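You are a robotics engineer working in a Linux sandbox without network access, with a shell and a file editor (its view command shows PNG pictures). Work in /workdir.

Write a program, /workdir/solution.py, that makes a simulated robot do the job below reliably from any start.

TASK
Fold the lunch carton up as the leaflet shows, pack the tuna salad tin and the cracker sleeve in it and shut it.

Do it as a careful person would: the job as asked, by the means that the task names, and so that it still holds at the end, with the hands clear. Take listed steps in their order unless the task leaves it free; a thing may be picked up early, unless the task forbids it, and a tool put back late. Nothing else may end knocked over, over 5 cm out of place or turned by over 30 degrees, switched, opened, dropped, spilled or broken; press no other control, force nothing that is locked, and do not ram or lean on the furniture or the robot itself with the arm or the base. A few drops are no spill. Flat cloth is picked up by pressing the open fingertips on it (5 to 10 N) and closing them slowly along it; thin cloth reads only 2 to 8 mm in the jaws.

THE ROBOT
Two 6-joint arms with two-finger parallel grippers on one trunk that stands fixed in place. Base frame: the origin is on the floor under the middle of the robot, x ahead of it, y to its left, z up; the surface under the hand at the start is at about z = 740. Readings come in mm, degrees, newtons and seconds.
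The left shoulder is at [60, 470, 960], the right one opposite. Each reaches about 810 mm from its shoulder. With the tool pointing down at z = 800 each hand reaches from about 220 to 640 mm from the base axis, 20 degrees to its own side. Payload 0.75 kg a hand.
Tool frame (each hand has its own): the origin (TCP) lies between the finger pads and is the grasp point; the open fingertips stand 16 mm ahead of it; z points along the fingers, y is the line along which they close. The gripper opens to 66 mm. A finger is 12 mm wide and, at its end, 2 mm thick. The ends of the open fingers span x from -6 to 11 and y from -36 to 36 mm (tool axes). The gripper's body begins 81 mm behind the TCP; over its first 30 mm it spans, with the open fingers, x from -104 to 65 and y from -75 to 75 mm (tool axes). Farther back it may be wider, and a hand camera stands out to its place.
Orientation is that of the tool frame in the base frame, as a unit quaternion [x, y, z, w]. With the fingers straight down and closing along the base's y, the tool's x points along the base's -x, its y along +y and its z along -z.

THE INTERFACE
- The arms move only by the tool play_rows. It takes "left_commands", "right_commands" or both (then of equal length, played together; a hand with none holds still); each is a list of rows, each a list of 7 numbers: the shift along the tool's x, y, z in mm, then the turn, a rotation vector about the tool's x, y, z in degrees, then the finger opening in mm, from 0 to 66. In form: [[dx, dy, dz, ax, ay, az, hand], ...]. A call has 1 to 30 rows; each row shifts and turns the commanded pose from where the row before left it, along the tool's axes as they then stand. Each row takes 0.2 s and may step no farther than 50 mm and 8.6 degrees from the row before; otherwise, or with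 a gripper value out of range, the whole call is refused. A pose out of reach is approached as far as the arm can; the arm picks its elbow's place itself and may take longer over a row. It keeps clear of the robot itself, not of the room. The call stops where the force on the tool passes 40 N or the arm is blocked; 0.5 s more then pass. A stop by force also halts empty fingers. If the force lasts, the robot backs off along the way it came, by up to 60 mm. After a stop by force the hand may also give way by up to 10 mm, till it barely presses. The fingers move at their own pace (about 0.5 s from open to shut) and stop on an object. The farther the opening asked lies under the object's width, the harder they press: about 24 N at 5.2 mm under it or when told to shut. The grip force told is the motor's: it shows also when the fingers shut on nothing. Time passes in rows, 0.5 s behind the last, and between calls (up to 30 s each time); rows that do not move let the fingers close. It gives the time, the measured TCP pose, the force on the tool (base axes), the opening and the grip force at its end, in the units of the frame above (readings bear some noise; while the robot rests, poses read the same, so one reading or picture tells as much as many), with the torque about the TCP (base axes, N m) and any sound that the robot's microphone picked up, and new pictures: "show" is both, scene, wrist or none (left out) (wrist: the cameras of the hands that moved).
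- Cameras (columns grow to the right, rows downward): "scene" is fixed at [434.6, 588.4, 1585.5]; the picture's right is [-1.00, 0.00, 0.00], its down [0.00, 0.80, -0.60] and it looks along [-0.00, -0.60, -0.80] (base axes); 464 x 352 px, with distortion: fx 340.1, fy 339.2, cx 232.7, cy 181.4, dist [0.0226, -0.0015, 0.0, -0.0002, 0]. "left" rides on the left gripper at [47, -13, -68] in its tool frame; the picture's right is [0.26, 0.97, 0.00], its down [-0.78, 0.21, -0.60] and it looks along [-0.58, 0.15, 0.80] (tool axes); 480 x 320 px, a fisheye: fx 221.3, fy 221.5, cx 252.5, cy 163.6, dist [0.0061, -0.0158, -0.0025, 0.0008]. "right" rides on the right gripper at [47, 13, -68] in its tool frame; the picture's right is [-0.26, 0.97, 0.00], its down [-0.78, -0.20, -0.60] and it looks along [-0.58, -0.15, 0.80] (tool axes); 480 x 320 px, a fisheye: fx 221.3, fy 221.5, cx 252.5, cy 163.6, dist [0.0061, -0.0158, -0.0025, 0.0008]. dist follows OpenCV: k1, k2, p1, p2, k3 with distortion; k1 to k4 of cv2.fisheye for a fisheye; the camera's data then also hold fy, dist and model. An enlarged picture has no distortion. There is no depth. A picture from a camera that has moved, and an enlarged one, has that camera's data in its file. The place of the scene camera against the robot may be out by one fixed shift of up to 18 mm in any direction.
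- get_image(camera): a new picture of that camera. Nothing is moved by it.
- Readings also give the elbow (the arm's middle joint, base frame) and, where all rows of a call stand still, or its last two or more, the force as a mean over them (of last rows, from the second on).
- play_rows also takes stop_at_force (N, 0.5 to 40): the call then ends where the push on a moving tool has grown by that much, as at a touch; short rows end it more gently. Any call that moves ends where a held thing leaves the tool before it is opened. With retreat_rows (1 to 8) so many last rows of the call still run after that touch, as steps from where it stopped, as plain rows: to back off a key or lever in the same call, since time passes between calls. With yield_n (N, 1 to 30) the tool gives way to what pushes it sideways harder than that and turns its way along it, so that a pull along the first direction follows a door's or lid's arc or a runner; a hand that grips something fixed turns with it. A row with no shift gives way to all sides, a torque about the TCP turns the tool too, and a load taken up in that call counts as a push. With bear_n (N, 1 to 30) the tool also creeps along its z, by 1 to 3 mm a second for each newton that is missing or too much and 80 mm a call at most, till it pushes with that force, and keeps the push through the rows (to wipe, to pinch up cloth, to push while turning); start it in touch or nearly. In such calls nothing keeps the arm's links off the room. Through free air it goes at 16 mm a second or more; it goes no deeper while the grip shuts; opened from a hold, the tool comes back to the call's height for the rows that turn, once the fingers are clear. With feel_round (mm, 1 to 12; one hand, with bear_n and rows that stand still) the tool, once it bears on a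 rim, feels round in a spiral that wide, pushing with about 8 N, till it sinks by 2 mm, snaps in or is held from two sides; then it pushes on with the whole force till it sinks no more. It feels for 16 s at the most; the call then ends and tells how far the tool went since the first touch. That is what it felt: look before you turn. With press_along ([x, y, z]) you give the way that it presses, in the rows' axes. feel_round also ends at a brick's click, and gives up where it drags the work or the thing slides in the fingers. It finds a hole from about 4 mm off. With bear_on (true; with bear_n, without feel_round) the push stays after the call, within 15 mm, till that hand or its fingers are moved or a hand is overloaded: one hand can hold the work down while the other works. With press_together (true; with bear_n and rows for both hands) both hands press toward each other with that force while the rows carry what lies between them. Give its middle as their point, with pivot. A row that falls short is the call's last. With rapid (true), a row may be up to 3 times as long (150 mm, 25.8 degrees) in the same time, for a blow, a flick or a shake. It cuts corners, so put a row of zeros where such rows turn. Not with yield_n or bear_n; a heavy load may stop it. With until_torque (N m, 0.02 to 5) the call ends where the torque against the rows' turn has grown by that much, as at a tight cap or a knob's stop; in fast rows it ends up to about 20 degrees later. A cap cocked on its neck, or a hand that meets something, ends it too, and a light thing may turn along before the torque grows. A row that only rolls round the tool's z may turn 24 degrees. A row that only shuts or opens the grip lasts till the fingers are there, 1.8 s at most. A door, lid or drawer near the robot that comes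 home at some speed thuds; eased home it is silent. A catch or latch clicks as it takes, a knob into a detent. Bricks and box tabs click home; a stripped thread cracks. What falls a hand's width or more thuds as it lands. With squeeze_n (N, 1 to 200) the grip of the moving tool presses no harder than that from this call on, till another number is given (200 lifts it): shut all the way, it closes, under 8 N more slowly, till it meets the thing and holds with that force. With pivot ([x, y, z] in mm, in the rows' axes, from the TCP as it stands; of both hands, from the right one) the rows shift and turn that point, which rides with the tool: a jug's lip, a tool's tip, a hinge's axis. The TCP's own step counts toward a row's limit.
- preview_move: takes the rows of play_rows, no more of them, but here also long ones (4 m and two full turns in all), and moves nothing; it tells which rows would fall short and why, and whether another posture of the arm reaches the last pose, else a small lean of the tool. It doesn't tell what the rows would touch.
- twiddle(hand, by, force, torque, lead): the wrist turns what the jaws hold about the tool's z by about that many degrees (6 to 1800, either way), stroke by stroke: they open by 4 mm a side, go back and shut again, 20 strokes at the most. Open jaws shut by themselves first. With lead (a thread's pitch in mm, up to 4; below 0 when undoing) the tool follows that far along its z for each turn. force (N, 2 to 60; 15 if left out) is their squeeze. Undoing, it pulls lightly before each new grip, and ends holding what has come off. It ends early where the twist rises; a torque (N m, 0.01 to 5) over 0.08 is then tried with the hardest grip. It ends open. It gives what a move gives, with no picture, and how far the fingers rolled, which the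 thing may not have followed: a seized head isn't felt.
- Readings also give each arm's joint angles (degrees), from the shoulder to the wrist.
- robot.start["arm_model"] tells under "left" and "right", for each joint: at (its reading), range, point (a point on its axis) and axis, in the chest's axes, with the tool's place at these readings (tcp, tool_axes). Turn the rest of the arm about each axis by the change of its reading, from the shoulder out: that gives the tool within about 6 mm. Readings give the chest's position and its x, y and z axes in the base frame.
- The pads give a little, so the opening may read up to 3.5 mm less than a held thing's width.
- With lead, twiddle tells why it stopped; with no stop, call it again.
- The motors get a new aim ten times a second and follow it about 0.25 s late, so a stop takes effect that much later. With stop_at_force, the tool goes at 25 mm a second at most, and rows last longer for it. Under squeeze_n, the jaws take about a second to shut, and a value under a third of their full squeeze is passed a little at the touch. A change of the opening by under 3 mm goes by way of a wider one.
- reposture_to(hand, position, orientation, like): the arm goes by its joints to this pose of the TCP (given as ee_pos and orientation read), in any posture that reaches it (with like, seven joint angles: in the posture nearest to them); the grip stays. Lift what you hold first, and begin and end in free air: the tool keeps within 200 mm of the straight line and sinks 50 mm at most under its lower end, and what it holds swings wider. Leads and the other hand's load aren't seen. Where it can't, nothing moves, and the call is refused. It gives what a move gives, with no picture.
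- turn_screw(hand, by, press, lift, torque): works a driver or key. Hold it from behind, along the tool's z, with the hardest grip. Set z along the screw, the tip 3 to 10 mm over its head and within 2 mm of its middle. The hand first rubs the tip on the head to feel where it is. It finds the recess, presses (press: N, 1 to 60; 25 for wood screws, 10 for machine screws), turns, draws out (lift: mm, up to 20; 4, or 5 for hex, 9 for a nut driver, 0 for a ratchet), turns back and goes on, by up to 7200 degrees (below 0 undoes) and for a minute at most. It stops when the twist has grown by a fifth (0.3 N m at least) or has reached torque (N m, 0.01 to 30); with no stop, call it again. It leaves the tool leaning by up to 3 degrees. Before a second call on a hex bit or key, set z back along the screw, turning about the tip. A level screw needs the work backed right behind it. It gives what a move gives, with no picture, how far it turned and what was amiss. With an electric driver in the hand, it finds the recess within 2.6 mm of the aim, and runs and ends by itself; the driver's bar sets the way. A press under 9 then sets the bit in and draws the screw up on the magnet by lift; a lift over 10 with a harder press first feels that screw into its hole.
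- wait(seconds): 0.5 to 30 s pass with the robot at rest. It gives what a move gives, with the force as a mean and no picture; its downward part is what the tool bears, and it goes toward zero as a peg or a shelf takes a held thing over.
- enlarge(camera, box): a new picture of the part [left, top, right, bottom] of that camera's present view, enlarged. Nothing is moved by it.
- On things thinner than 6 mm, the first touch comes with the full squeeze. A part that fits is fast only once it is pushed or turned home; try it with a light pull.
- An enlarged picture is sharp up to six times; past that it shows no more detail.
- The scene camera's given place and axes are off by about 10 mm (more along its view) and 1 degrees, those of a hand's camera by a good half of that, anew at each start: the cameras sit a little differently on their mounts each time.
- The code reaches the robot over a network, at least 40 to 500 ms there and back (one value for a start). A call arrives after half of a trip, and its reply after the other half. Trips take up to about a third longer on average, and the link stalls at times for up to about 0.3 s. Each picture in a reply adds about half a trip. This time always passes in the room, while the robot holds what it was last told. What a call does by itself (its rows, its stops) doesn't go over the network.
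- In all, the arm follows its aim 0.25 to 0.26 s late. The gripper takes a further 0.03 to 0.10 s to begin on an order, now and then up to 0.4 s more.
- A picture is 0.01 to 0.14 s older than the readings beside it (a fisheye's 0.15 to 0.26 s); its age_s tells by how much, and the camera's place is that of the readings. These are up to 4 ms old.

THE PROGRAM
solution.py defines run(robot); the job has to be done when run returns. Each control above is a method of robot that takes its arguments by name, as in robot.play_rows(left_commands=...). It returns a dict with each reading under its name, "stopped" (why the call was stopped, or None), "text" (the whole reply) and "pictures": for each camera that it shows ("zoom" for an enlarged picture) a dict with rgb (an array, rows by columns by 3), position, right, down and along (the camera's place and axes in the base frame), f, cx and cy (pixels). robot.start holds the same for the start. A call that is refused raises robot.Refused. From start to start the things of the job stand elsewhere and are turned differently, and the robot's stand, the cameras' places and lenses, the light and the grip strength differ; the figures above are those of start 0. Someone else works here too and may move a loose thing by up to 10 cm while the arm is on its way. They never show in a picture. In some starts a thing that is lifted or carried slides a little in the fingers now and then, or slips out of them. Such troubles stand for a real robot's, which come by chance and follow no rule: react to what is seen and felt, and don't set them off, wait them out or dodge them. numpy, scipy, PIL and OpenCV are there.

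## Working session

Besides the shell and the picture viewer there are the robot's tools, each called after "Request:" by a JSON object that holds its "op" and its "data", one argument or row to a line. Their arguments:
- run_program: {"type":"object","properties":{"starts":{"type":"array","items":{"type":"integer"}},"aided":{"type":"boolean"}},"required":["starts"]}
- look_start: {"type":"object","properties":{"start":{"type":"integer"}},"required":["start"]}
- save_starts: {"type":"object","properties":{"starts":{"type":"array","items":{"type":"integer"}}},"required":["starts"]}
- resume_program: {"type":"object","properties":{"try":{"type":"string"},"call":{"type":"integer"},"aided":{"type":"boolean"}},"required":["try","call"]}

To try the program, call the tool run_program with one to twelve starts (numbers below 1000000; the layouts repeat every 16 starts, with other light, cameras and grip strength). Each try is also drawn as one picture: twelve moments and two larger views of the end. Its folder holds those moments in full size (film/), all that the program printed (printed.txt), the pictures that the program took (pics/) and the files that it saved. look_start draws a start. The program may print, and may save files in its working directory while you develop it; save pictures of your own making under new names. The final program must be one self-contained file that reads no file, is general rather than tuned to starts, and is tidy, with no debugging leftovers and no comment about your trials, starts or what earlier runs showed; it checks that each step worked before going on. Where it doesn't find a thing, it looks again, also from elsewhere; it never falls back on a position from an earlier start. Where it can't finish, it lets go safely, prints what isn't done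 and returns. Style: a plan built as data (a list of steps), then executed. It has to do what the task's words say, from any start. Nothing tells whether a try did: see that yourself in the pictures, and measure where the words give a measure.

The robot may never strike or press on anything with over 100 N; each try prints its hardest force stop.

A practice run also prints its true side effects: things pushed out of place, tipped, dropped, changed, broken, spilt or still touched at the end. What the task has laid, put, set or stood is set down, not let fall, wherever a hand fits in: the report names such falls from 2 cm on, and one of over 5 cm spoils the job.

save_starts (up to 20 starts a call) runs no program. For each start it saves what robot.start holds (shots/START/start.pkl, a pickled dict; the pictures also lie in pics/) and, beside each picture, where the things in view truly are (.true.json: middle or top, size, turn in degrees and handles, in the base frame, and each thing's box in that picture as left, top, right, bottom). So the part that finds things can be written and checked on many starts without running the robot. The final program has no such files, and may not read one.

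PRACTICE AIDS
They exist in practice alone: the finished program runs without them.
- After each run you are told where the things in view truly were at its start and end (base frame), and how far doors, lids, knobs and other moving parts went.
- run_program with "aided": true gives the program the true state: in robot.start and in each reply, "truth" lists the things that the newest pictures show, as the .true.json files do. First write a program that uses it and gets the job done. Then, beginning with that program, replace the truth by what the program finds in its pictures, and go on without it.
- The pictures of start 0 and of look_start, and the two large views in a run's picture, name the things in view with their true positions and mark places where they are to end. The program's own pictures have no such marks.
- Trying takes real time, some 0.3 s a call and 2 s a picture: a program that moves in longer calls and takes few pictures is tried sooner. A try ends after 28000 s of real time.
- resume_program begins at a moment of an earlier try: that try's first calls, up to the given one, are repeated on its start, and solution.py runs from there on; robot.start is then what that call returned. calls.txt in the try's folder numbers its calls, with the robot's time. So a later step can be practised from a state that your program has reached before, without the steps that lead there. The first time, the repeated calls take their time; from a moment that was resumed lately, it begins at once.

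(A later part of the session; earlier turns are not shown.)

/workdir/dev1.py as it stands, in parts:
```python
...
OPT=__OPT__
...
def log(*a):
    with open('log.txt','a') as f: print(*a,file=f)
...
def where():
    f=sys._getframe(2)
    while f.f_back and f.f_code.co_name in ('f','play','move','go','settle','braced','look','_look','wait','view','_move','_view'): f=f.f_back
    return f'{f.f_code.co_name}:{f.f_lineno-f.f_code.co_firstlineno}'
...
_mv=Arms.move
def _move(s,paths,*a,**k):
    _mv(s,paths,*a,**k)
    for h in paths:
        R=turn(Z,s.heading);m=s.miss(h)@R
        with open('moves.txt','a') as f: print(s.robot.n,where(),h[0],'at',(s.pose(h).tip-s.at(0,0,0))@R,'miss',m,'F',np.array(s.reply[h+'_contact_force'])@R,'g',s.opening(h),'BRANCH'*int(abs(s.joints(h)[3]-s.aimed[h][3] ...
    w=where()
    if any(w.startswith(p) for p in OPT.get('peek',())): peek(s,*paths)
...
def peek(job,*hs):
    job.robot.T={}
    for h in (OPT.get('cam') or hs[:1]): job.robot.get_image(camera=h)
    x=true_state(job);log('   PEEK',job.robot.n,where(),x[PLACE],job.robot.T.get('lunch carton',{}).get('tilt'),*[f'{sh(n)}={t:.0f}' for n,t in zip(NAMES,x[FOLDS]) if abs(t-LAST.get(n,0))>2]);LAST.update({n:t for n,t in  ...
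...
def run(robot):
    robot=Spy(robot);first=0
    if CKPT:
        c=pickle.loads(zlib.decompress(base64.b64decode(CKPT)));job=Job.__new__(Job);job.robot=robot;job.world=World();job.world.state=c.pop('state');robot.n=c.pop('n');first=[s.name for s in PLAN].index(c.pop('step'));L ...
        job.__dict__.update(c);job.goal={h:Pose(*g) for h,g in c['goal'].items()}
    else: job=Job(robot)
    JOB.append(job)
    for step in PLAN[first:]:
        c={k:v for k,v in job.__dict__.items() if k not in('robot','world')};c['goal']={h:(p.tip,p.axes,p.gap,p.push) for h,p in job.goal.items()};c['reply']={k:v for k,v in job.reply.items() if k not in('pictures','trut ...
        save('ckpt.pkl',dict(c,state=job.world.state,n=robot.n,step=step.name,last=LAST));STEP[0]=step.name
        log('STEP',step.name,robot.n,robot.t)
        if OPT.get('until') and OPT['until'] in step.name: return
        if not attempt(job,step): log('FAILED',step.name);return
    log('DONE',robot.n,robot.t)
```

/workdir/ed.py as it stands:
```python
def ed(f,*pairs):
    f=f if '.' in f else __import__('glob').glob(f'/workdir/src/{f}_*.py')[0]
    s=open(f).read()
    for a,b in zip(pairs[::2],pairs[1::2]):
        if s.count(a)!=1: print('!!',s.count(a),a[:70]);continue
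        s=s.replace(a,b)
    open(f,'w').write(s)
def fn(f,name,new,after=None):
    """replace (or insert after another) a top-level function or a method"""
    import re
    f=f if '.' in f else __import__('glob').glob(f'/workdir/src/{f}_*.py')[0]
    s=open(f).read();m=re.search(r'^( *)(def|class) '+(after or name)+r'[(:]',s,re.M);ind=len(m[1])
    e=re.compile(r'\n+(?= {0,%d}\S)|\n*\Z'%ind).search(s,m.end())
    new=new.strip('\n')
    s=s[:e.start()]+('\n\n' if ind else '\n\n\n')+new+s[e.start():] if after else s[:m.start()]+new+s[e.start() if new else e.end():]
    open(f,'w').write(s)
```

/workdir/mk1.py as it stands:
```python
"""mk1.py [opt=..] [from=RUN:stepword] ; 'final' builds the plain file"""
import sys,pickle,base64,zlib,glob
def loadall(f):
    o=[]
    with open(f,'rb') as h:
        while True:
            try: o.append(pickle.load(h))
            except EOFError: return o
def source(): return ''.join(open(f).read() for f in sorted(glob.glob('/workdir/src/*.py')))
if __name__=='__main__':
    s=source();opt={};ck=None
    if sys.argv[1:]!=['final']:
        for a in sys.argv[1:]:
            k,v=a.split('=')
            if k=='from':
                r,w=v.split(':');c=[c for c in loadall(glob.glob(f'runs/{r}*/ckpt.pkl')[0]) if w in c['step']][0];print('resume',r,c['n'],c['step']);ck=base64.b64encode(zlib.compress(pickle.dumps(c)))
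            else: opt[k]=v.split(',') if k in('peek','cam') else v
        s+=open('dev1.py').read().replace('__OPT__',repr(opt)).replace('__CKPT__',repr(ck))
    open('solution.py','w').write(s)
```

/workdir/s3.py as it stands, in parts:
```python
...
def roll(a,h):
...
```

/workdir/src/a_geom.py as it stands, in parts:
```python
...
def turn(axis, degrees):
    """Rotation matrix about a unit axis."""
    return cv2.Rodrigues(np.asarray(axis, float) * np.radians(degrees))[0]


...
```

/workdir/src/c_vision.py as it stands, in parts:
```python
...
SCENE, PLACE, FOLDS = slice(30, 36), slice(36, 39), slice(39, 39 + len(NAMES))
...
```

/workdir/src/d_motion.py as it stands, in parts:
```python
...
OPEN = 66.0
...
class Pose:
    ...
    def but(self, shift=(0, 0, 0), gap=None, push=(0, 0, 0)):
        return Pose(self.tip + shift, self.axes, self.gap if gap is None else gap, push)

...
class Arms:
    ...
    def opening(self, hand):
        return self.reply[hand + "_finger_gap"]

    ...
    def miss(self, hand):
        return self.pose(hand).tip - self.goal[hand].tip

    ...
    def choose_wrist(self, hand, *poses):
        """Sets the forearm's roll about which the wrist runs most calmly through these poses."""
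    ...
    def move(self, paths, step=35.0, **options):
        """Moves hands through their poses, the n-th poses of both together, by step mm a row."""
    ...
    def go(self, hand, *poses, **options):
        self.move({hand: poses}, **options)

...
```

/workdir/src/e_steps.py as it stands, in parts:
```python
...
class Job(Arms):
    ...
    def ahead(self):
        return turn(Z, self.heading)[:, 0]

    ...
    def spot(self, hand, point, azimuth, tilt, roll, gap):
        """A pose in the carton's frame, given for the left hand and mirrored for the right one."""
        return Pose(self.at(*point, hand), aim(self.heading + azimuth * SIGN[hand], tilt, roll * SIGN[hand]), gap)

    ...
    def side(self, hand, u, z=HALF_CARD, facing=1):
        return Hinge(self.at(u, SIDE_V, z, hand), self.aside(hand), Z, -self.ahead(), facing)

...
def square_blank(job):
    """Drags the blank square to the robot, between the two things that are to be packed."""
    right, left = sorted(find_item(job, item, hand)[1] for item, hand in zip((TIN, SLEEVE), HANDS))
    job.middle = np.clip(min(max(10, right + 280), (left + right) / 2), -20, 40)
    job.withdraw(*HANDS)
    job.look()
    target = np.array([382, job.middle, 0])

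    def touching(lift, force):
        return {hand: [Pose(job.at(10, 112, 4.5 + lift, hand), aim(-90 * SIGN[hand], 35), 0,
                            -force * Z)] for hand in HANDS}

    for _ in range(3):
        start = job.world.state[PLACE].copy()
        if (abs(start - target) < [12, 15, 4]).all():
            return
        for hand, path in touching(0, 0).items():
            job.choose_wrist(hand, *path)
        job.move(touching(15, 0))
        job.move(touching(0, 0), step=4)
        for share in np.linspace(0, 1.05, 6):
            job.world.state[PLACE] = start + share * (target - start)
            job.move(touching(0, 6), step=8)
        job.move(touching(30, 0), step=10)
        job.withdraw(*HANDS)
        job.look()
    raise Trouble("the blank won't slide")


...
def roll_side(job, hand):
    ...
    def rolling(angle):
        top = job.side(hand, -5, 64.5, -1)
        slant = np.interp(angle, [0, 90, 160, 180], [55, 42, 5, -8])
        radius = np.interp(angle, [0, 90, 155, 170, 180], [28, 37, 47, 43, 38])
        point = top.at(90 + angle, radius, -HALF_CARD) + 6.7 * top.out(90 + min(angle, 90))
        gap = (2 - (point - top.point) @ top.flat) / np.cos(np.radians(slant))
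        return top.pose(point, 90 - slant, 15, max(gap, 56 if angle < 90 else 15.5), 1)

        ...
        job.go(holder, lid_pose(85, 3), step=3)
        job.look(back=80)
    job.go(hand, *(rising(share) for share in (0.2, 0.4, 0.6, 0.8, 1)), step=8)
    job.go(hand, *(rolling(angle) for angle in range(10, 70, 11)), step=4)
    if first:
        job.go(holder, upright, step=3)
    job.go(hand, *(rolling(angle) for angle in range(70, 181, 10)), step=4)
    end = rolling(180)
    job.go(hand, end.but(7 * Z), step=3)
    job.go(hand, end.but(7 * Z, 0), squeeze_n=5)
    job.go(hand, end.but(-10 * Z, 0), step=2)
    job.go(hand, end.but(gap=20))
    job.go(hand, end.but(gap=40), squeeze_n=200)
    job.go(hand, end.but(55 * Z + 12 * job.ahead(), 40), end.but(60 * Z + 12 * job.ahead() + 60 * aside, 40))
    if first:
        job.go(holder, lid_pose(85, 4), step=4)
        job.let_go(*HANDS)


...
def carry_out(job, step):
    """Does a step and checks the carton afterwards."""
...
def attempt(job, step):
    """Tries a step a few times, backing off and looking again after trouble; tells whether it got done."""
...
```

View /workdir/v/m.png

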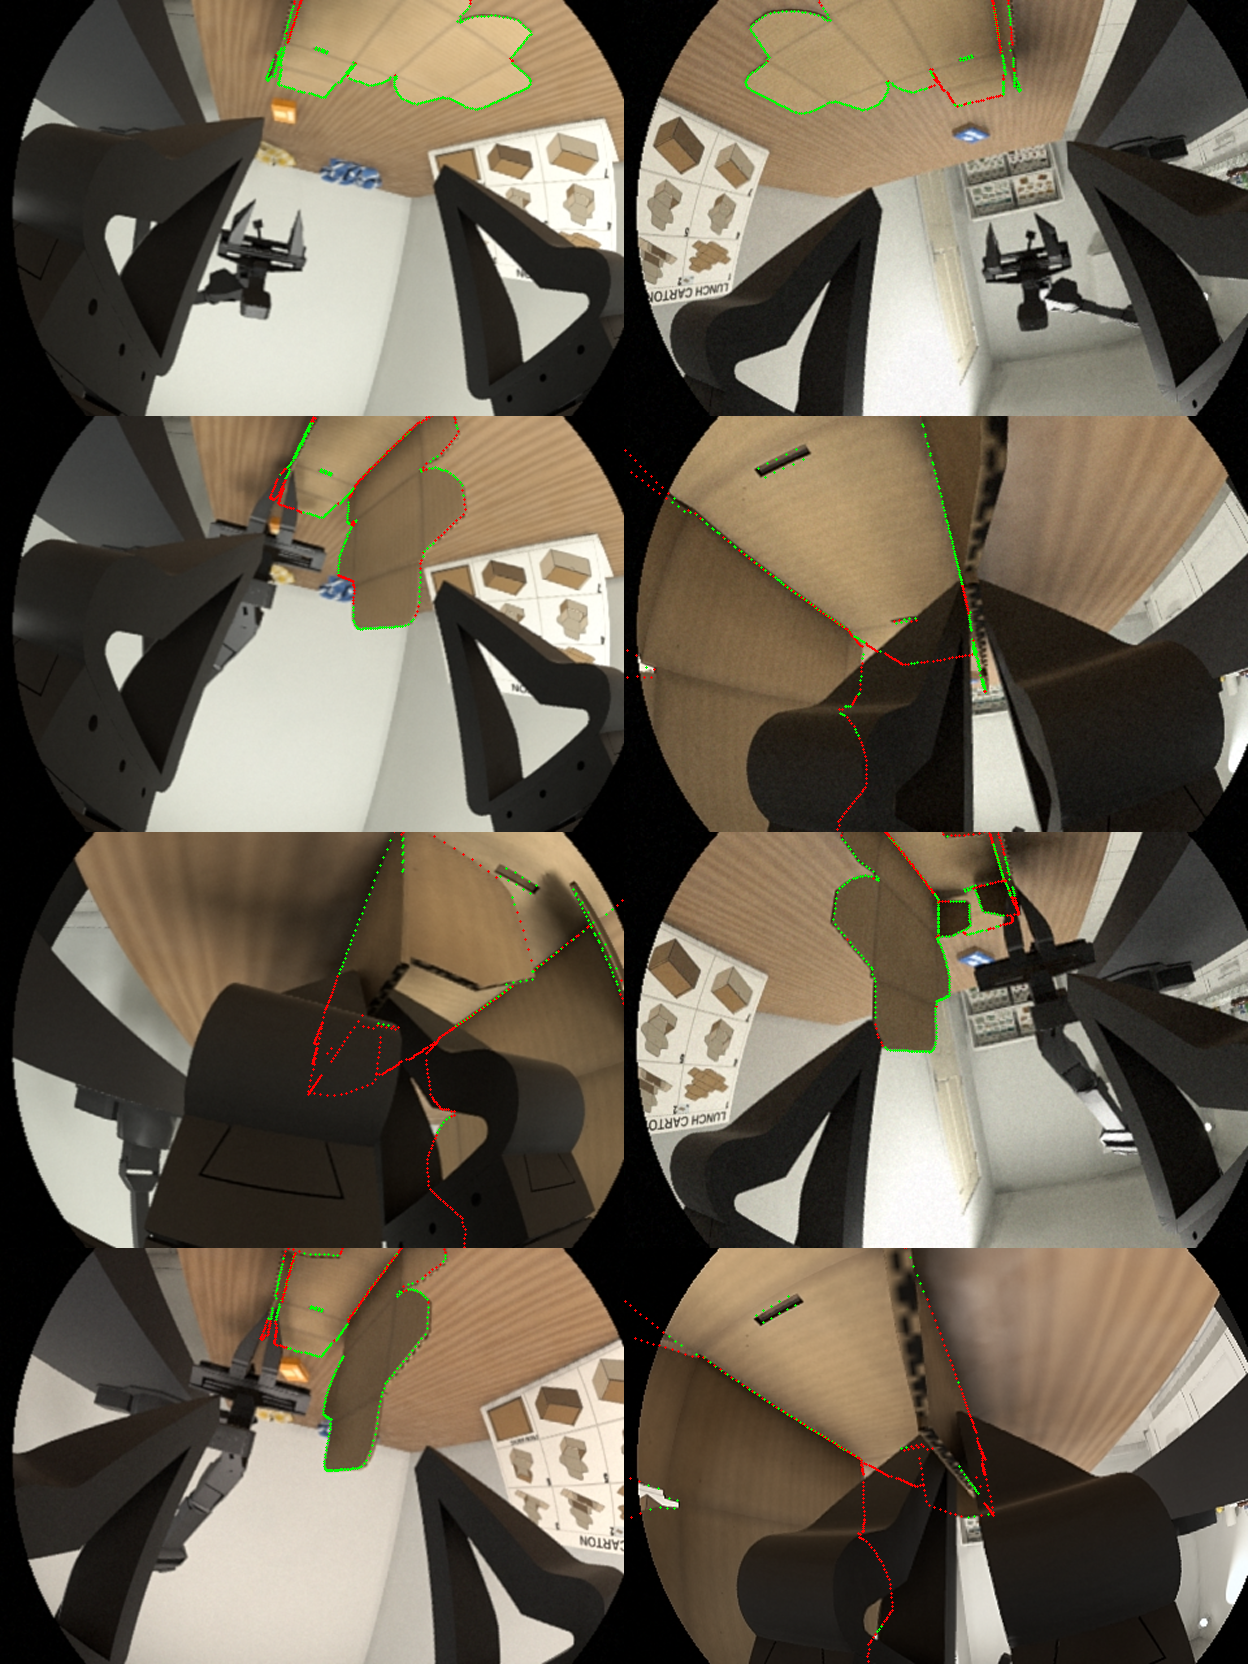

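```bash
cd /workdir; grep -n "^def " s3.py; awk '/^def roll/,/^def latch/' s3.py | head -70; grep -E "^(29[0-9]|3[0-2][0-9]) " runs/073_start0/moves.txt | cut -c1-130
```

```text
15:def UV(a): return turn(Z,a.yaw)[:,0],turn(Z,a.yaw)[:,1]
16:def wall(a,h,e,v):
18:def hold(a,h,p,o,gap=66,F=14):
20:def braced(a,h,ps,step):
22:def scoop(a,h,H,r,N=12,lean=47,top=75,follow=.6,plane=80):
32:def overpose(H,th,r,lean,f=0,edge=62,plane=80):
35:def park(a,h): return a.P((0,SIGN[h]*230,150),(-90*SIGN[h],30,0),66)
36:def ear(a,h,e,th):
38:def earpose(a,h,e,th,al,off=-5,f=0):
41:def clamp(a,h,th=84,v=30,lean=30,F=16):
44:def unclamp(a,h):
46:def foldear(a,h,e):
54:def pushear(a,h,e=1,top=145):
60:def lidpose(a,h,t,L,gap=0,f=2):
62:def lidclamp(a,h):
65:def ridge(a,h,F=10):
67:def flap(a,h,u,v,z=1.45):
69:def raise_side(a,h):
80:def lidh(a,h,v=0,B=None):
82:def wingh(a,h,l=55):
84:def slide(a,o,c,yaw=0):
87:def pinchpose(H,al,lean=20,r=40,f=0):
91:def foldwing(a,h):
99:def front(a,over=157):
111:def backpose(a,h,t,r=179,tilt=58):
113:def back(a,over=160):
126:def rollpose(a,h,ph,u=-5):
131:def risepose(a,h,o0,k):
134:def packposes(a,h,c,yaw,v,w):
138:def prop(a,h):
142:def roll(a,h):
154:def side(a,h):
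156:def away(a,o):
158:def pack(a,h,name,v):
165:def tuckh(a,h,v,B,plane):
167:def tuckpose(a,h,B,plane,T,gap=0):
169:def foldtuck(a,h,top=115):
174:def shutpose(a,h,B,phi,T,tau,v=-10,gap=None):
179:def presspose(a,h,B,phi,tau,f=0):
182:def ridgehold(a,h,v=71,tilt=54,F=18):
184:def unridge(a,h): a.go(h,a.H.but(15*Z),a.H.but(30*Z).back(80));away(a,h)
185:def wingpose(a,h,al,gap=0):
187:def pinchw(H,al,f=0):
191:def foldwing(a,h):
200:def foldtuck(a,h,top=95):
205:def cornerhold(a,o):
207:def shut(a,h,TT=115):
221:def cornerhold(a,o):
223:def presspose(a,h,B,phi,tau,l,gap,f=0):
226:def shut(a,h,TT=115,G=46):
def rollpose(a,h,ph,u=-5):
    S=flap(a,h,u,83.3,64.5);S.facing=-1;tau=np.interp(ph,[0,90,160,180],[55,42,5,-8]);r=np.interp(ph,[0,90,155,170,180],[28,37,47,43,38])
    up=S.at(90+min(ph,90),6.7)+r*S.out(90+ph)-1.5*S.out(180+ph)
    gap=(2-(up-S.point)@S.flat)/np.cos(np.radians(tau))
    return S.pose(up,90-tau,15,max(gap,56 if ph<90 else 15.5),1)
def risepose(a,h,o0,k):
    O=flap(a,h,-5,83.3);O.facing=-1
    return O.pose(O.at(14+k*76,108-12*k,-2),35,15,max(k-.2,0)*70,1)
def packposes(a,h,c,yaw,v,w):
    az=(yaw+90*SIGN[h]+90)%180-90-90*SIGN[h];U,V=UV(a)
    return (Pose(c+8*Z+14*turn(Z,az)[:,0],aim(az,21,180),66),
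      Pose(a.W(16,v,18 if w>50 else 25),turn(U,(-15 if w>50 else 0))@aim(a.yaw,21,180),0))
def prop(a,h):
    s=h[0];o0=20
    p=risepose(a,h,o0,0);a.choose_wrist(h,[p]+[rollpose(a,h,x) for x in range(0,181,20)])
    V=UV(a)[1]*SIGN[h];a.go(h,p.but(50*V+90*Z),p.but(50*V+4*Z));a.go(h,p,step=20)
def roll(a,h):
    o0=0;a.go(h,*[risepose(a,h,o0,k) for k in (.2,.4,.6,.8,1)],step=8);a.heard=''
    for ph in (30,65,90,120,155,180):
        ps=[rollpose(a,h,x) for x in (ph-20,ph-10,ph)]
        if ph==90 and getattr(a,'H2',0): a.H=a.H2;a.H2=0;a.go(OTHER[h],a.H,step=3);a.cam(h,'sq')
        if not a.go(h,*ps,step=4): a.move({h:ps[-1:],OTHER[h]:[a.H]},step=4)
        if ph>150: a.say(h,ph);a.cam(h)
    p=rollpose(a,h,180)
    for k in range(1):
        a.go(h,p.but(7*Z),step=3);a.go(h,p.but(7*Z,0),squeeze_n=5);a.go(h,p.but(-10*Z,0),step=2);a.cam(h,'dn');a.go(h,p.but(gap=20))
        if 'click' in a.heard: break
    a.go(h,p.but(gap=40),squeeze_n=200);a.go(h,a.goal[h].back(70));a.cam(h,'rel')
def side(a,h):
    raise_side(a,h);roll(a,h)
def away(a,o):
    p=a.P((0,SIGN[o]*230,140),(-90*SIGN[o],40,0),0);a.choose_wrist(o,[p]);a.go(o,p)
def pack(a,h,name,v):
    t=a.T[name];c=np.array([*t['centre'][:2],740.]);w=t['size'][1]
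    p,q=packposes(a,h,c,t['yaw'],v,w)
    a.choose_wrist(h,[p.but(80*Z),p,q.but(90*Z),q]);U,V=UV(a)
    a.go(h,p.but(80*Z),p.but(25*Z));a.settle(h);a.cam(h);print(a.T[name]['centre'],c);a.go(h,p.but(3*Z),step=10);a.go(h,p);a.settle(h);a.go(h,p.but(gap=0));a.say(h,'grip')
    a.go(h,p.but(100*Z,0),q.but(90*Z-20*U+200*SIGN[h]*V),q.but(90*Z-20*U),q.but(70*Z));a.settle(h);a.cam(h);a.go(h,q.but(15*Z),step=15);a.settle(h);a.go(h,q,step=4);a.say(h,'down');a.cam(h);print(a.C(np.array(a.T['tuna salad tin']['centre'])))
    a.go(h,q.but(gap=w+4));a.say(h,'open');a.cam(h);print(a.C(np.array(a.T['tuna salad tin']['centre'])));a.go(h,q.back(110,w+4),step=15);a.cam(h);away(a,h);print(a.C(np.array(a.T[name]['centre'])),a.T[name]['yaw'],a.T[name]['tilt'])
def tuckh(a,h,v,B,plane):
    L=lidh(a,h,v,B);return Hinge(L.at(plane-B,94),L.out(plane-B),L.out(plane-B+90),L.side)
def tuckpose(a,h,B,plane,T,gap=0):
    H=tuckh(a,h,-5,B,plane);return H.pose(H.at(T,20),T,42,gap)
def foldtuck(a,h,top=115):
    B=a.ang['B'];pl=B+a.ang.get('L',0);g=lambda T,gap=0,pl=pl: tuckpose(a,h,B,pl,T,gap)
    p=g(0,40);a.choose_wrist(h,[p.back(80)]+[g(t) for t in range(0,121,20)]);a.go(h,p.back(80));a.go(h,p,step=20);a.settle(h);a.go(h,g(0));a.say(h,'grip')
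    for t in (30,70,top): a.go(h,g(t-20),g(t-10),g(t),step=5);a.say(h,t);a.cam(h)
    a.go(h,g(95),g(75),g(60),step=5);a.go(h,g(60,30));a.go(h,g(60,30).but(80*SIGN[h]*UV(a)[1]));a.cam(h,'rel')
def shutpose(a,h,B,phi,T,tau,v=-10,gap=None):
    H=tuckh(a,h,v,B,180-phi)
    front=H.at(T,42,-1.5);plane=phi-90+tau
    g=((front-H.point)@H.square+1.5)/np.cos(np.radians(plane))
    return H.pose(front,plane,25,gap or g,1)
def presspose(a,h,B,phi,tau,f=0):
    H=tuckh(a,h,-20,B,180-phi)
    return H.pose(H.at(0,-38,-1.5),phi-90+tau,25,66,-1,f*H.square)
def ridgehold(a,h,v=71,tilt=54,F=18):
    p=a.P((-13,v*SIGN[h],68),(-90*SIGN[h],tilt,180),44);a.choose_wrist(h,[p]);a.go(h,p.but(30*Z).back(70),p.but(10*Z));a.settle(h);a.go(h,p,p.but(push=-F*Z),step=3);a.say(h,'ridgehold');a.H=a.goal[h]
def unridge(a,h): a.go(h,a.H.but(15*Z),a.H.but(30*Z).back(80));away(a,h)
def wingpose(a,h,al,gap=0):
    H=wingh(a,h,52);return H.pose(H.at(al,22),al,45,gap)
def pinchw(H,al,f=0):
    up=H.at(al,40,-1.5);tau=np.interp(al,[0,90,170],[26,22,3])
    gap=(up-H.point)@H.out(90-tau)+np.interp(al,[100,170],[19,3])
    return H.pose(up,-tau,20,np.clip(gap,0,66),1,f*H.out(al+90))
def foldwing(a,h):
    g=lambda *k: wingpose(a,h,*k);ps=[g(t) for t in range(0,111,10)];V=UV(a)[1]*SIGN[h]
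    p=g(0,40);a.choose_wrist(h,[p.back(80)]+ps);a.go(h,p.back(80));a.go(h,p,step=20);a.settle(h);a.go(h,ps[0]);a.say(h,'grip')
    a.go(h,*ps[1:],step=5);a.cam(h);a.go(h,ps[9],ps[7],ps[6],step=5);a.go(h,ps[6].but(gap=30));a.go(h,ps[6].back(70,30));a.cam(h,'rel')
    a.ang.update(B=85,L=0);H=wingh(a,h,52)
291 roll_side:24 l at [ -3.8 237.8  33.6] miss [ 1.2  0.6 -1.6] F [-2.4  1.2  3.8] g 0.0 
292 roll_side:25 l at [ -4.3 185.2  32.1] miss [ 0.7 -1.9  0.9] F [-2.1  2.2  3.1] g 0.0 
293 let_go:5 r at [-50.6 -33.8  44.6] miss [1.  3.9 0.2] F [3.1 3.3 2.7] g 2.4 
294 let_go:6 r at [-50.4 -35.2  43.9] miss [ 1.2  2.5 -0.5] F [ 0.6  1.8 -0.3] g 40.4 
295 let_go:7 r at [-54.2 -83.8 109.9] miss [ 0.3 -0.5 -0.3] F [ 5.6  3.4 -2.5] g 40.4 
296 withdraw:6 r at [ -26.3 -157.3  225.5] miss [2.3 1.5 3.3] F [ 5.8  2.2 -0.9] g 66.0 
301 grip:3 r at [  99.3 -100.3  179. ] miss [ 1.3 -1.7  1.6] F [-13.5  -4.3  -0.5] g 44.0 
302 grip:4 r at [ 81.4 -42.6 120.7] miss [-1.5 -0.6 -2.1] F [-10.5  -4.7   1.8] g 44.0 
306 grip:6 r at [ 82.7 -43.2 124.9] miss [-0.2 -1.2  2.2] F [-3.8 -1.6  0.5] g 2.0 
307 roll_side:32 r at [ 58.2 -43.2 127. ] miss [ 1.6 -1.2 -0.1] F [9.6 4.5 0.2] g 2.0 
312 roll_side:34 l at [ -2.  104.6  76.9] miss [3.  1.3 0.9] F [-1.6  5.   2.2] g 55.9 
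313 roll_side:35 l at [-0.8 69.2 62.3] miss [ 4.2  3.1 -0.9] F [-1.5  6.7  4.2] g 55.8 
314 roll_side:37 r at [ 40.2 -44.2 126.6] miss [ 1.5 -1.7 -0. ] F [8.2 3.  1.1] g 2.0 
315 roll_side:38 l at [-0.8 77.9 32.3] miss [ 4.2 -4.9  4.7] F [-2.8  5.3  2.2] g 22.6 
316 roll_side:40 l at [-1.1 80.  35.5] miss [ 3.9 -2.9  1. ] F [ 2.9 -5.5 -4.6] g 21.4 
317 roll_side:41 l at [-1.4 80.3 35.8] miss [ 3.6 -2.5  1.2] F [ 2.8 -5.  -4.3] g 21.8 
318 roll_side:42 l at [-0.3 78.5 28. ] miss [ 4.7 -4.4 10.4] F [ 0.5  0.  11.5] g 22.8 
319 roll_side:43 l at [-3.1 79.2 28.8] miss [ 1.9 -3.7  1.3] F [ 3.6 -6.7 -4. ] g 23.0 
320 roll_side:44 l at [-3.6 79.4 29.2] miss [ 1.4 -3.5  1.7] F [ 2.4 -7.  -3.1] g 40.1 
321 roll_side:45 l at [  8.5 143.7  86.7] miss [ 1.   0.9 -0.8] F [ 3.2 -6.4 -1.8] g 39.8 
322 roll_side:47 r at [ 54.  -40.  127.1] miss [-1.5  2.  -0.1] F [-10.1  -3.2   2.8] g 2.0 
323 let_go:5 r at [ 55.2 -40.2 128.3] miss [-0.3  1.8  1.1] F [-9.1 -3.6  0.6] g 2.0 
324 let_go:6 r at [ 55.5 -40.4 129.1] miss [-0.1  1.6  1.9] F [-9.4 -3.4  0.5] g 40.0 
325 let_go:7 r at [ 55.8 -98.2 183.8] miss [-0.7  0.4 -0. ] F [ 9.   4.1 -2.2] g 40.0 
326 withdraw:6 l at [ 24.1 164.2 222.9] miss [2.2 1.2 0.7] F [ 5.7 -4.3 -1. ] g 65.9 
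326 withdraw:6 r at [ -29.1 -157.6  221.2] miss [ 0.9  1.  -1. ] F [-5.9 -1.8 -0.1] g 66.0 
327 withdraw:6 l at [ 24.  164.2 223.1] miss [2.1 1.2 0.9] F [ 4.7 -3.2 -1.6] g 65.9 
327 withdraw:6 r at [ -28.5 -158.1  221.1] miss [ 1.5  0.4 -1.1] F [-3.5 -0.1  0.3] g 66.0 
```

```bash
cd /workdir; for f in $(grep -l "dn" runs/0[3-5]*/printed.txt | tail -4); do echo $f; grep -E " (155|180) |dn|rel|sq" $f | cut -c1-200 | tail -12; done
```

```text
runs/055_start0/printed.txt
r 155 t 445.3 at [  4.5 -71.3  29.1] miss [ 9.3 -2.3  8.5] F [ -7.6 -16.3  11.4] g 37.7
r 180 t 448.9 at [  7.1 -84.   37.9] miss [11.7 -3.3 10.3] F [ -6.2 -14.9   7.9] g 51.0
  LOOK dn [447.   30.6] -4.1 1 B=91 F=88 L=11 lwt=73 rbe=90 rfe=94 riw=10 rlw=-22 row=90 rwt=-26
  LOOK dn [437.9  21.2] -3.2 0 B=91 F=88 L=11 lwt=73 rbe=90 rfe=94 riw=14 rlw=-49 row=90 rwt=-13
  LOOK dn [436.3  19. ] -3.2 0 B=91 F=88 L=11 lwt=73 rbe=90 rfe=94 riw=14 rlw=-65 row=90 rwt=-11
  LOOK rel [417.3  14.3] -8.5 8 B=91 F=88 L=13 lwt=73 rbe=90 rfe=94 riw=10 rlw=-61 row=90 rwt=-8
runs/056_start0/printed.txt
r 155 t 443.5 at [ -4.1 -68.3  22. ] miss [1.2 1.9 1.4] F [-3.2 -5.9  2.3] g 30.4
r 180 t 445.9 at [ -4.4 -81.1  28.3] miss [0.9 1.6 0.8] F [-3.8 -7.3  1.1] g 15.8
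  LOOK dn [399.3   8.7] -8.7 0 B=90 F=91 L=8 lwt=73 rbe=67 rfe=89 row=9
  LOOK rel [399.7   8.7] -8.6 0 F=91 L=8 lbe=89 liw=106 low=90 lwt=73 rbe=67 rfe=89 row=9
runs/057_start0/printed.txt
r 155 t 454.3 at [  7.6 -74.1  33.9] miss [12.  -5.3 13.4] F [-11.  -21.9  19. ] g 29.4
r 180 t 461.9 at [  5.5 -90.5  40.6] miss [ 9.1 -9.3 13. ] F [-10.3 -19.2  16.6] g 12.0
  LOOK dn [466.  73.] -3.5 0 F=85 L=12 liw=107 lwt=72 rbe=125 rfe=108 rlw=-6 row=92 rwt=32
  LOOK rel [465.9  69.1] -3.3 1 L=11 lbe=89 liw=107 lwt=72 rbe=92 rfe=96 riw=5 rlw=-6 row=90 rwt=28
runs/059_start0/printed.txt
  LOOK rel [406.9  28.7] -7.2 0 B=83 F=89 lbe=89 lfe=89 liw=89 low=90 lwt=91 rfe=96 rwt=27
r 155 t 499.3 at [ -1.6 -67.7  23.8] miss [3.7 2.2 3.3] F [-3.1 -4.   3. ] g 30.4
r 180 t 502.5 at [ -7.9 -80.1  24.8] miss [-2.5  3.  -2.8] F [-0.3  0.2 -2.6] g 16.2
  LOOK dn [402.8  27. ] -9.7 0 F=86 lbe=89 lfe=89 liw=89 low=90 lwt=90 rbe=90 rfe=90 riw=104 row=90 rwt=77
  LOOK rel [402.   27.8] -9.6 0 F=86 lbe=89 lfe=89 liw=89 low=90 lwt=90 rbe=89 rfe=89 riw=102 row=90 rwt=77
```

```bash
cd /workdir; python3 - <<'E'
from ed import *
ed('dev1.py','''    _mv(s,paths,*a,**k)
''','''    if where() in OPT.get('split','').split(','):
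        while max(map(len,paths.values()))>2:
            _mv(s,{h:p[:2] for h,p in paths.items()},*a,**k);peek(s,*paths);log('      miss',*[x for h in paths for x in(s.miss(h)@turn(Z,s.heading),s.opening(h))]);paths={h:p[2:] or p[-1:] for h,p in paths.items()}
    _mv(s,paths,*a,**k)
''')
fn('e','withdraw','''
    def withdraw(self, *hands):
        """Takes hands to where they overlook the carton from their own side."""
        paths = {hand: [self.spot(hand, (-10, 135, 190), -90, 14, 0, OPEN)] for hand in hands}
        for hand, path in paths.items():
            self.choose_wrist(hand, *path)
        if paths:
            self.move(paths)
''')
ed('e','''    for _ in range(3):
        start = job.world.state[PLACE].copy()
        if (abs(start - target) < [12, 15, 4]).all():''','''    for _ in range(5):
        start = job.world.state[PLACE].copy()
        if (abs(start - target) < [12, 15, 5]).all():''','np.linspace(0, 1.05, 6)','np.linspace(0, 1.15, 6)')
E
python3 dry1.py 382,10,0,10 | cut -c1-170 | tail -50; python3 mk1.py override=1 from=073_start0:"roll the left" until=latch split=roll_side:38 peek=roll_side:35,roll_side:38,roll_side:4
```

```text
WRIST 18 fold_wing:8 left err 2.3 118/-47/101 109/-27/92 64/6/107 57/37/85 45/67/75
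WRIST 18 fold_wing:17 left err 0.1 49/22/110 -91/66/-41 -94/62/-43
TROUBLE shut the lid the tuck crease stands at 49 degrees
ok 858.2000000000369
CLOSE 0 find_blank:10 | hands   18
CLOSE 2 press:3 | r f/floor 4
CLOSE 2 scoop_front:14 | table l cam 17
CLOSE 2 scoop_front:21 | table l cam 17
CLOSE 2 scoop_front:22 | hands   20
CLOSE 3 press:3 | r f/right outer 4
CLOSE 3 press:5 | table r cam 20
CLOSE 4 fold_front_ear:13 | table l cam 8, l f/left front ear 4
CLOSE 4 fold_front_ear:14 | table l cam 9
CLOSE 4 fold_front_ear:15 | table l cam 10
CLOSE 4 fold_front_ear:16 | table l cam 13, l f/front 0, l f/left front ear 4
CLOSE 4 fold_front_ear:17 | l f/left front ear 4
CLOSE 5 fold_back_ear:12 | l f/left back ear 1
CLOSE 6 fold_front_ear:13 | table r cam 8, r f/right front ear 4
CLOSE 6 fold_front_ear:14 | table r cam 9
CLOSE 6 fold_front_ear:15 | table r cam 10
CLOSE 6 fold_front_ear:16 | table r cam 13, r f/front 0, r f/right front ear 4
CLOSE 6 fold_front_ear:17 | r f/right front ear 4
CLOSE 7 fold_back_ear:12 | r f/right back ear 1
CLOSE 9 roll_side:35 | l r/left inner 0
CLOSE 9 roll_side:38 | l r/left inner 0
CLOSE 9 roll_side:43 | l f/left front ear 2, l f/front 5
CLOSE 9 roll_side:45 | l f/left inner 0
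CLOSE 10 press:3 | l f/left top 3, l f/left inner 4
CLOSE 12 roll_side:35 | r r/right inner 0
CLOSE 12 roll_side:38 | r r/right inner 0
CLOSE 12 roll_side:43 | r f/right front ear 2, r f/front 5
CLOSE 12 roll_side:45 | hands   10, r f/right inner 0
CLOSE 12 withdraw:6 | r f/right inner 5
CLOSE 13 press:3 | r f/right top 3, r f/right inner 4
CLOSE 16pack pack_item:7 | hands   15
CLOSE 16pack pack_item:16 | hands   18
CLOSE 17 press:3 | l f/left top 5
CLOSE 17 fold_wing:19 | r r/right wing 2
CLOSE 17 fold_wing:20 | r r/right wing 2
CLOSE 17 fold_wing:21 | r r/right wing 5
CLOSE 18 fold_wing:19 | l r/left wing 3
CLOSE 18 fold_wing:20 | l r/left wing 2
CLOSE 18 fold_wing:21 | l r/left wing 5
CLOSE 19 fold_tuck:11 | l r/left top 5
CLOSE 20 press:3 | r f/right top 4
CLOSE 20 shut_lid:28 | l r/tuck 0
CLOSE 20 shut_lid:30 | l r/tuck 0
CLOSE 20 shut_lid:32 | l r/tuck 0
CLOSE 20 shut_lid:33 | l r/tuck 0, hands   0
CLOSE 20 withdraw:6 | hands   9
resume 073_start0 290 roll the left inner wall in
```

Request:
{"op": "resume_program", "data": {
  "try": "073_start0",
  "call": 290,
  "aided": true
}}

```text
start 0: the program ran to its end; ended at 765 s after 158 calls; force stops 2, the hardest at 40 N; side effects: none; picture: runs/074_start0/film.png
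truly, at the start (base frame, mm): lunch carton middle [382.0, -1.0, 741.0], turned -92.0 degrees; tuna salad tin middle [433.0, 342.0, 749.0], turned -69.0 degrees; lunch carton inside top [386.0, -1.0, 743.0], turned -92.0 degrees; cracker sleeve middle [360.0, -313.0, 749.0], turned -81.0 degrees; lunch carton left front ear middle [306.0, 102.0, 741.0], turned to -0.0 degrees (shut 90.0, open 0.0); lunch carton left outer wall middle [386.0, 114.0, 741.0], turned to -0.0 degrees (shut 90.0, open 0.0); lunch carton left wall top middle [387.0, 148.0, 741.0], turned to -0.0 degrees (shut 90.0, open 0.0); lunch carton left inner wall middle [388.0, 182.0, 741.0], turned to -0.0 degrees (shut 90.0, open 0.0); lunch carton right wall top middle [377.0, -151.0, 741.0], turned to -0.0 degrees (shut 90.0, open 0.0); lunch carton right front ear middle [300.0, -100.0, 741.0], turned to -0.0 degrees (shut 90.0, open 0.0); lunch carton right inner wall middle [376.0, -185.0, 741.0], turned to -0.0 degrees (shut 90.0, open 0.0); lunch carton right outer wall middle [378.0, -116.0, 741.0], turned to -0.0 degrees (shut 90.0, open 0.0); lunch carton front wall middle [302.0, 1.0, 741.0], turned to 0.0 degrees (shut 90.0, open 0.0); lunch carton left back ear middle [464.0, 97.0, 741.0], turned to 0.0 degrees (shut 90.0, open 0.0); lunch carton right back ear middle [458.0, -105.0, 741.0], turned to 0.0 degrees (shut 90.0, open 0.0); lunch carton back wall middle [463.0, -4.0, 741.0], turned to -0.0 degrees (shut 90.0, open 0.0)
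truly, at the end (base frame, mm): lunch carton middle [381.0, -30.0, 741.0], turned -108.0 degrees; tuna salad tin middle [433.0, 342.0, 749.0], turned -69.0 degrees; lunch carton inside top [385.0, -31.0, 743.0], turned -108.0 degrees; cracker sleeve middle [360.0, -313.0, 749.0], turned -81.0 degrees; lunch carton tuck flap middle [436.0, -47.0, 927.0], turned to 0.6 degrees (shut 90.0, open 0.0); lunch carton right lid wing middle [404.0, -137.0, 851.0], turned to 0.7 degrees (shut 90.0, open 0.0); lunch carton lid middle [433.0, -46.0, 852.0], turned to 1.5 degrees (shut 90.0, open 0.0); lunch carton left inner wall middle [410.0, 64.0, 813.0], turned to 38.9 degrees (shut 90.0, open 0.0); lunch carton left lid wing middle [462.0, 44.0, 851.0], turned to -0.4 degrees (shut 90.0, open 0.0); lunch carton left wall top middle [418.0, 88.0, 792.0], turned to 57.4 degrees (shut 90.0, open 0.0); lunch carton right back ear middle [384.0, -122.0, 773.0], turned to 69.8 degrees (shut 90.0, open 0.0); lunch carton back wall middle [430.0, -45.0, 773.0], turned to 86.3 degrees (shut 90.0, open 0.0); lunch carton left front ear middle [376.0, 52.0, 772.0], turned to 99.5 degrees (shut 90.0, open 0.0); lunch carton left outer wall middle [412.0, 70.0, 765.0], turned to 48.5 degrees (shut 90.0, open 0.0); lunch carton right front ear middle [330.0, -96.0, 772.0], turned to 94.6 degrees (shut 90.0, open 0.0); lunch carton left back ear middle [434.0, 40.0, 773.0], turned to 82.6 degrees (shut 90.0, open 0.0)
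truly, parts that move: lunch carton left front ear turns from 90 (shut) to 0 (open) degrees: -0 at the start, -27.9 to 172 on the way, 99.5 at the end; lunch carton left outer wall turns from 90 (shut) to 0 (open) degrees: -0 at the start, -0 to 90.9 on the way, 48.5 at the end; lunch carton left wall top turns from 90 (shut) to 0 (open) degrees: -0 at the start, -0 to 98.8 on the way, 57.4 at the end; lunch carton left inner wall turns from 90 (shut) to 0 (open) degrees: -0 at the start, -0 to 82.1 on the way, 38.9 at the end; lunch carton right wall top turns from 90 (shut) to 0 (open) degrees: -0 at the start, -0 to 2.8 on the way, 0.8 at the end; lunch carton right front ear turns from 90 (shut) to 0 (open) degrees: -0 at the start, -27.9 to 172 on the way, 94.6 at the end; lunch carton right inner wall turns from 90 (shut) to 0 (open) degrees: -0 at the start, -0 to 1 on the way, 0.7 at the end; lunch carton right outer wall turns from 90 (shut) to 0 (open) degrees: -0 at the start, -0.2 to 7.1 on the way, 0.1 at the end
```

```bash
cd /workdir; cut -c1-160 runs/074*/log.txt | head -34
```

```text
STEP roll the left inner wall in 290 0
  LOOK 300 [405.8  14.1   8.5] err [0.6 1.1 0. ] ag 0.73 tilt 0 F=88 B=75(nan) 
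  LOOK 308 [402.6   1.5   4.2] err [-1.6 -9.9 -4.2] ag 0.46 tilt 0 F=86(nan) B=83 L=-1(4) lo=44(29) 
   PEEK 311 roll_side:35 [405.3   9.    9.3] 0 lbe=92 lo=91 lt=53 li=12
   PEEK 314 roll_side:38 [405.2   9.    9.2] 0 B=90 L=7 lbe=90 lt=68
      miss [4.2 1.1 1.7] 60.0
   PEEK 316 roll_side:38 [405.7   9.    9.4] 0 lt=87
      miss [ 0.9 -1.4  1.6] 60.1
   PEEK 318 roll_side:38 [405.2  10.    9.2] 0 lt=96 li=17
      miss [ 3.9 -1.8  4.4] 50.8
   PEEK 320 roll_side:38 [404.7  10.    9.4] 0 lfe=95 lt=98 li=36
      miss [ 3.3 -1.8  3.9] 43.1
   PEEK 322 roll_side:38 [403.7  11.    9.5] 0 li=58
      miss [ 1.5 -1.1  2.8] 26.6
   PEEK 324 roll_side:38 [403.2  17.4   8.9] 3 lfe=90 lt=94 li=67
   PEEK 326 roll_side:40 [403.   19.8   8.9] 3 lt=84 li=81
   PEEK 328 roll_side:41 [402.7  19.8   8.8] 3
   PEEK 330 roll_side:42 [403.7  15.1   8.1] 1
   PEEK 332 roll_side:43 [400.7  16.9   8.1] 1
   PEEK 334 roll_side:44 [400.7  16.8   8.8] 1 lo=88 li=73
   PEEK 336 roll_side:45 [402.9  16.    9.1] 1 L=5 lo=63 lt=62 li=49
   PEEK 338 roll_side:47 [404.2  11.3   9. ] 0 B=87 L=2 lbe=84 lo=50 lt=57 li=47
  LOOK 347 [405.7  11.    8.8] err [ 0.8  0.1 -0.1] ag 0.62 tilt 0 F=88(nan) B=86(nan) lbe=75(83) lo=81(50) lt=50(57) li=162(47) 
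PRINT Trying to roll the left inner wall in: the left outer crease stands at 50 degrees
  LOOK 355 [405.6  11.7   8.8] err [ 0.6  0.7 -0.2] ag 0.65 tilt 0 F=88(nan) B=86(nan) lo=48 lt=165(57) li=-16(47) 
  LOOK 366 [403.4  11.    8.4] err [ 0.2  0.7 -0.4] ag 0.67 tilt 0 F=91(88) B=85 
  LOOK 376 [402.8  12.2   8.8] err [ 0.1  1.3 -0.6] ag 0.72 tilt 0 F=89 B=84(nan) 
  LOOK 387 [400.2   6.3   8.1] err [-1.2 -2.8 -2. ] ag 0.49 tilt 0 F=86(nan) B=84 lfe=85(90) 
   PEEK 390 roll_side:35 [404.    6.   10.4] 0 lbe=90 lo=89 lt=98 li=38
   PEEK 393 roll_side:38 [403.7   4.    9.5] 0 B=90 L=8 lfe=96
      miss [  3.8 -15.   33.3] 58.3
   TEXT 394 roll_side:38 ['stopped in row 4 (left hand): the force on the tool passed its limit a']
PRINT Trying to roll the left inner wall in: stopped in row 4 (left hand): the force on the tool passed its limit at 40 N (the readings are from after the stop)
  LOOK 404 [403.2  -2.3   5.1] err [ 0.   0.7 -0. ] ag 0.69 tilt 0 F=87(nan) B=87(nan) L=-0 lbe=83 lo=51 lt=25(58) li=83(47) 
```

```bash
cd /workdir
python3 - <<'E'
from ed import *
ed('e','[28, 37, 47, 43, 38]','[28, 37, 56, 55, 50]','job.side(hand, -5, 64.5, -1)','job.side(hand, np.interp(angle, [90, 150], [-5, 0]), 64.5, -1)',
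'''    job.go(hand, end.but(7 * Z), step=3)
    job.go(hand, end.but(7 * Z, 0), squeeze_n=5)
    job.go(hand, end.but(-10 * Z, 0), step=2)''','''    job.go(hand, end.but(15 * Z), step=3)
    job.go(hand, end.but(15 * Z, 0), squeeze_n=5)
    job.go(hand, end.but(gap=0), step=2)''','end.but(55 * Z + 12 * job.ahead(), 40), end.but(60 * Z + 12 * job.ahead()','end.but(67 * Z + 7 * job.ahead(), 40), end.but(72 * Z + 7 * job.ahead()')
ed('dev1.py',"        if not attempt(job,step)","""        if OPT.get('once'):
            try: carry_out(job,step)
            except Trouble as e: log('FAILED',e);return
        elif not attempt(job,step)""")
E
python3 dry1.py 382,10,0,10 | grep roll_; python3 mk1.py override=1 once=1 from=073_start0:"roll the left" until="raise the right" split=roll_side:38 peek=roll_side:38,roll_side:4
```

```text
WRIST 9 roll_side:38 left err 3.5 40/-17/76 39/-13/77 -1/12/119 15/33/106 20/58/106
WRIST 12 roll_side:38 right err 3.7 -40/-15/-74 -41/-11/-74 -4/14/-113 -15/36/-105 -19/61/-106
CLOSE 9 roll_side:35 | l r/left inner 0
CLOSE 9 roll_side:38 | l r/left inner 0
CLOSE 9 roll_side:45 | l f/left inner 0
CLOSE 12 roll_side:35 | r r/right inner 0
CLOSE 12 roll_side:38 | r r/right inner 0
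CLOSE 12 roll_side:45 | hands   10, r f/right inner 0
resume 073_start0 290 roll the left inner wall in
```

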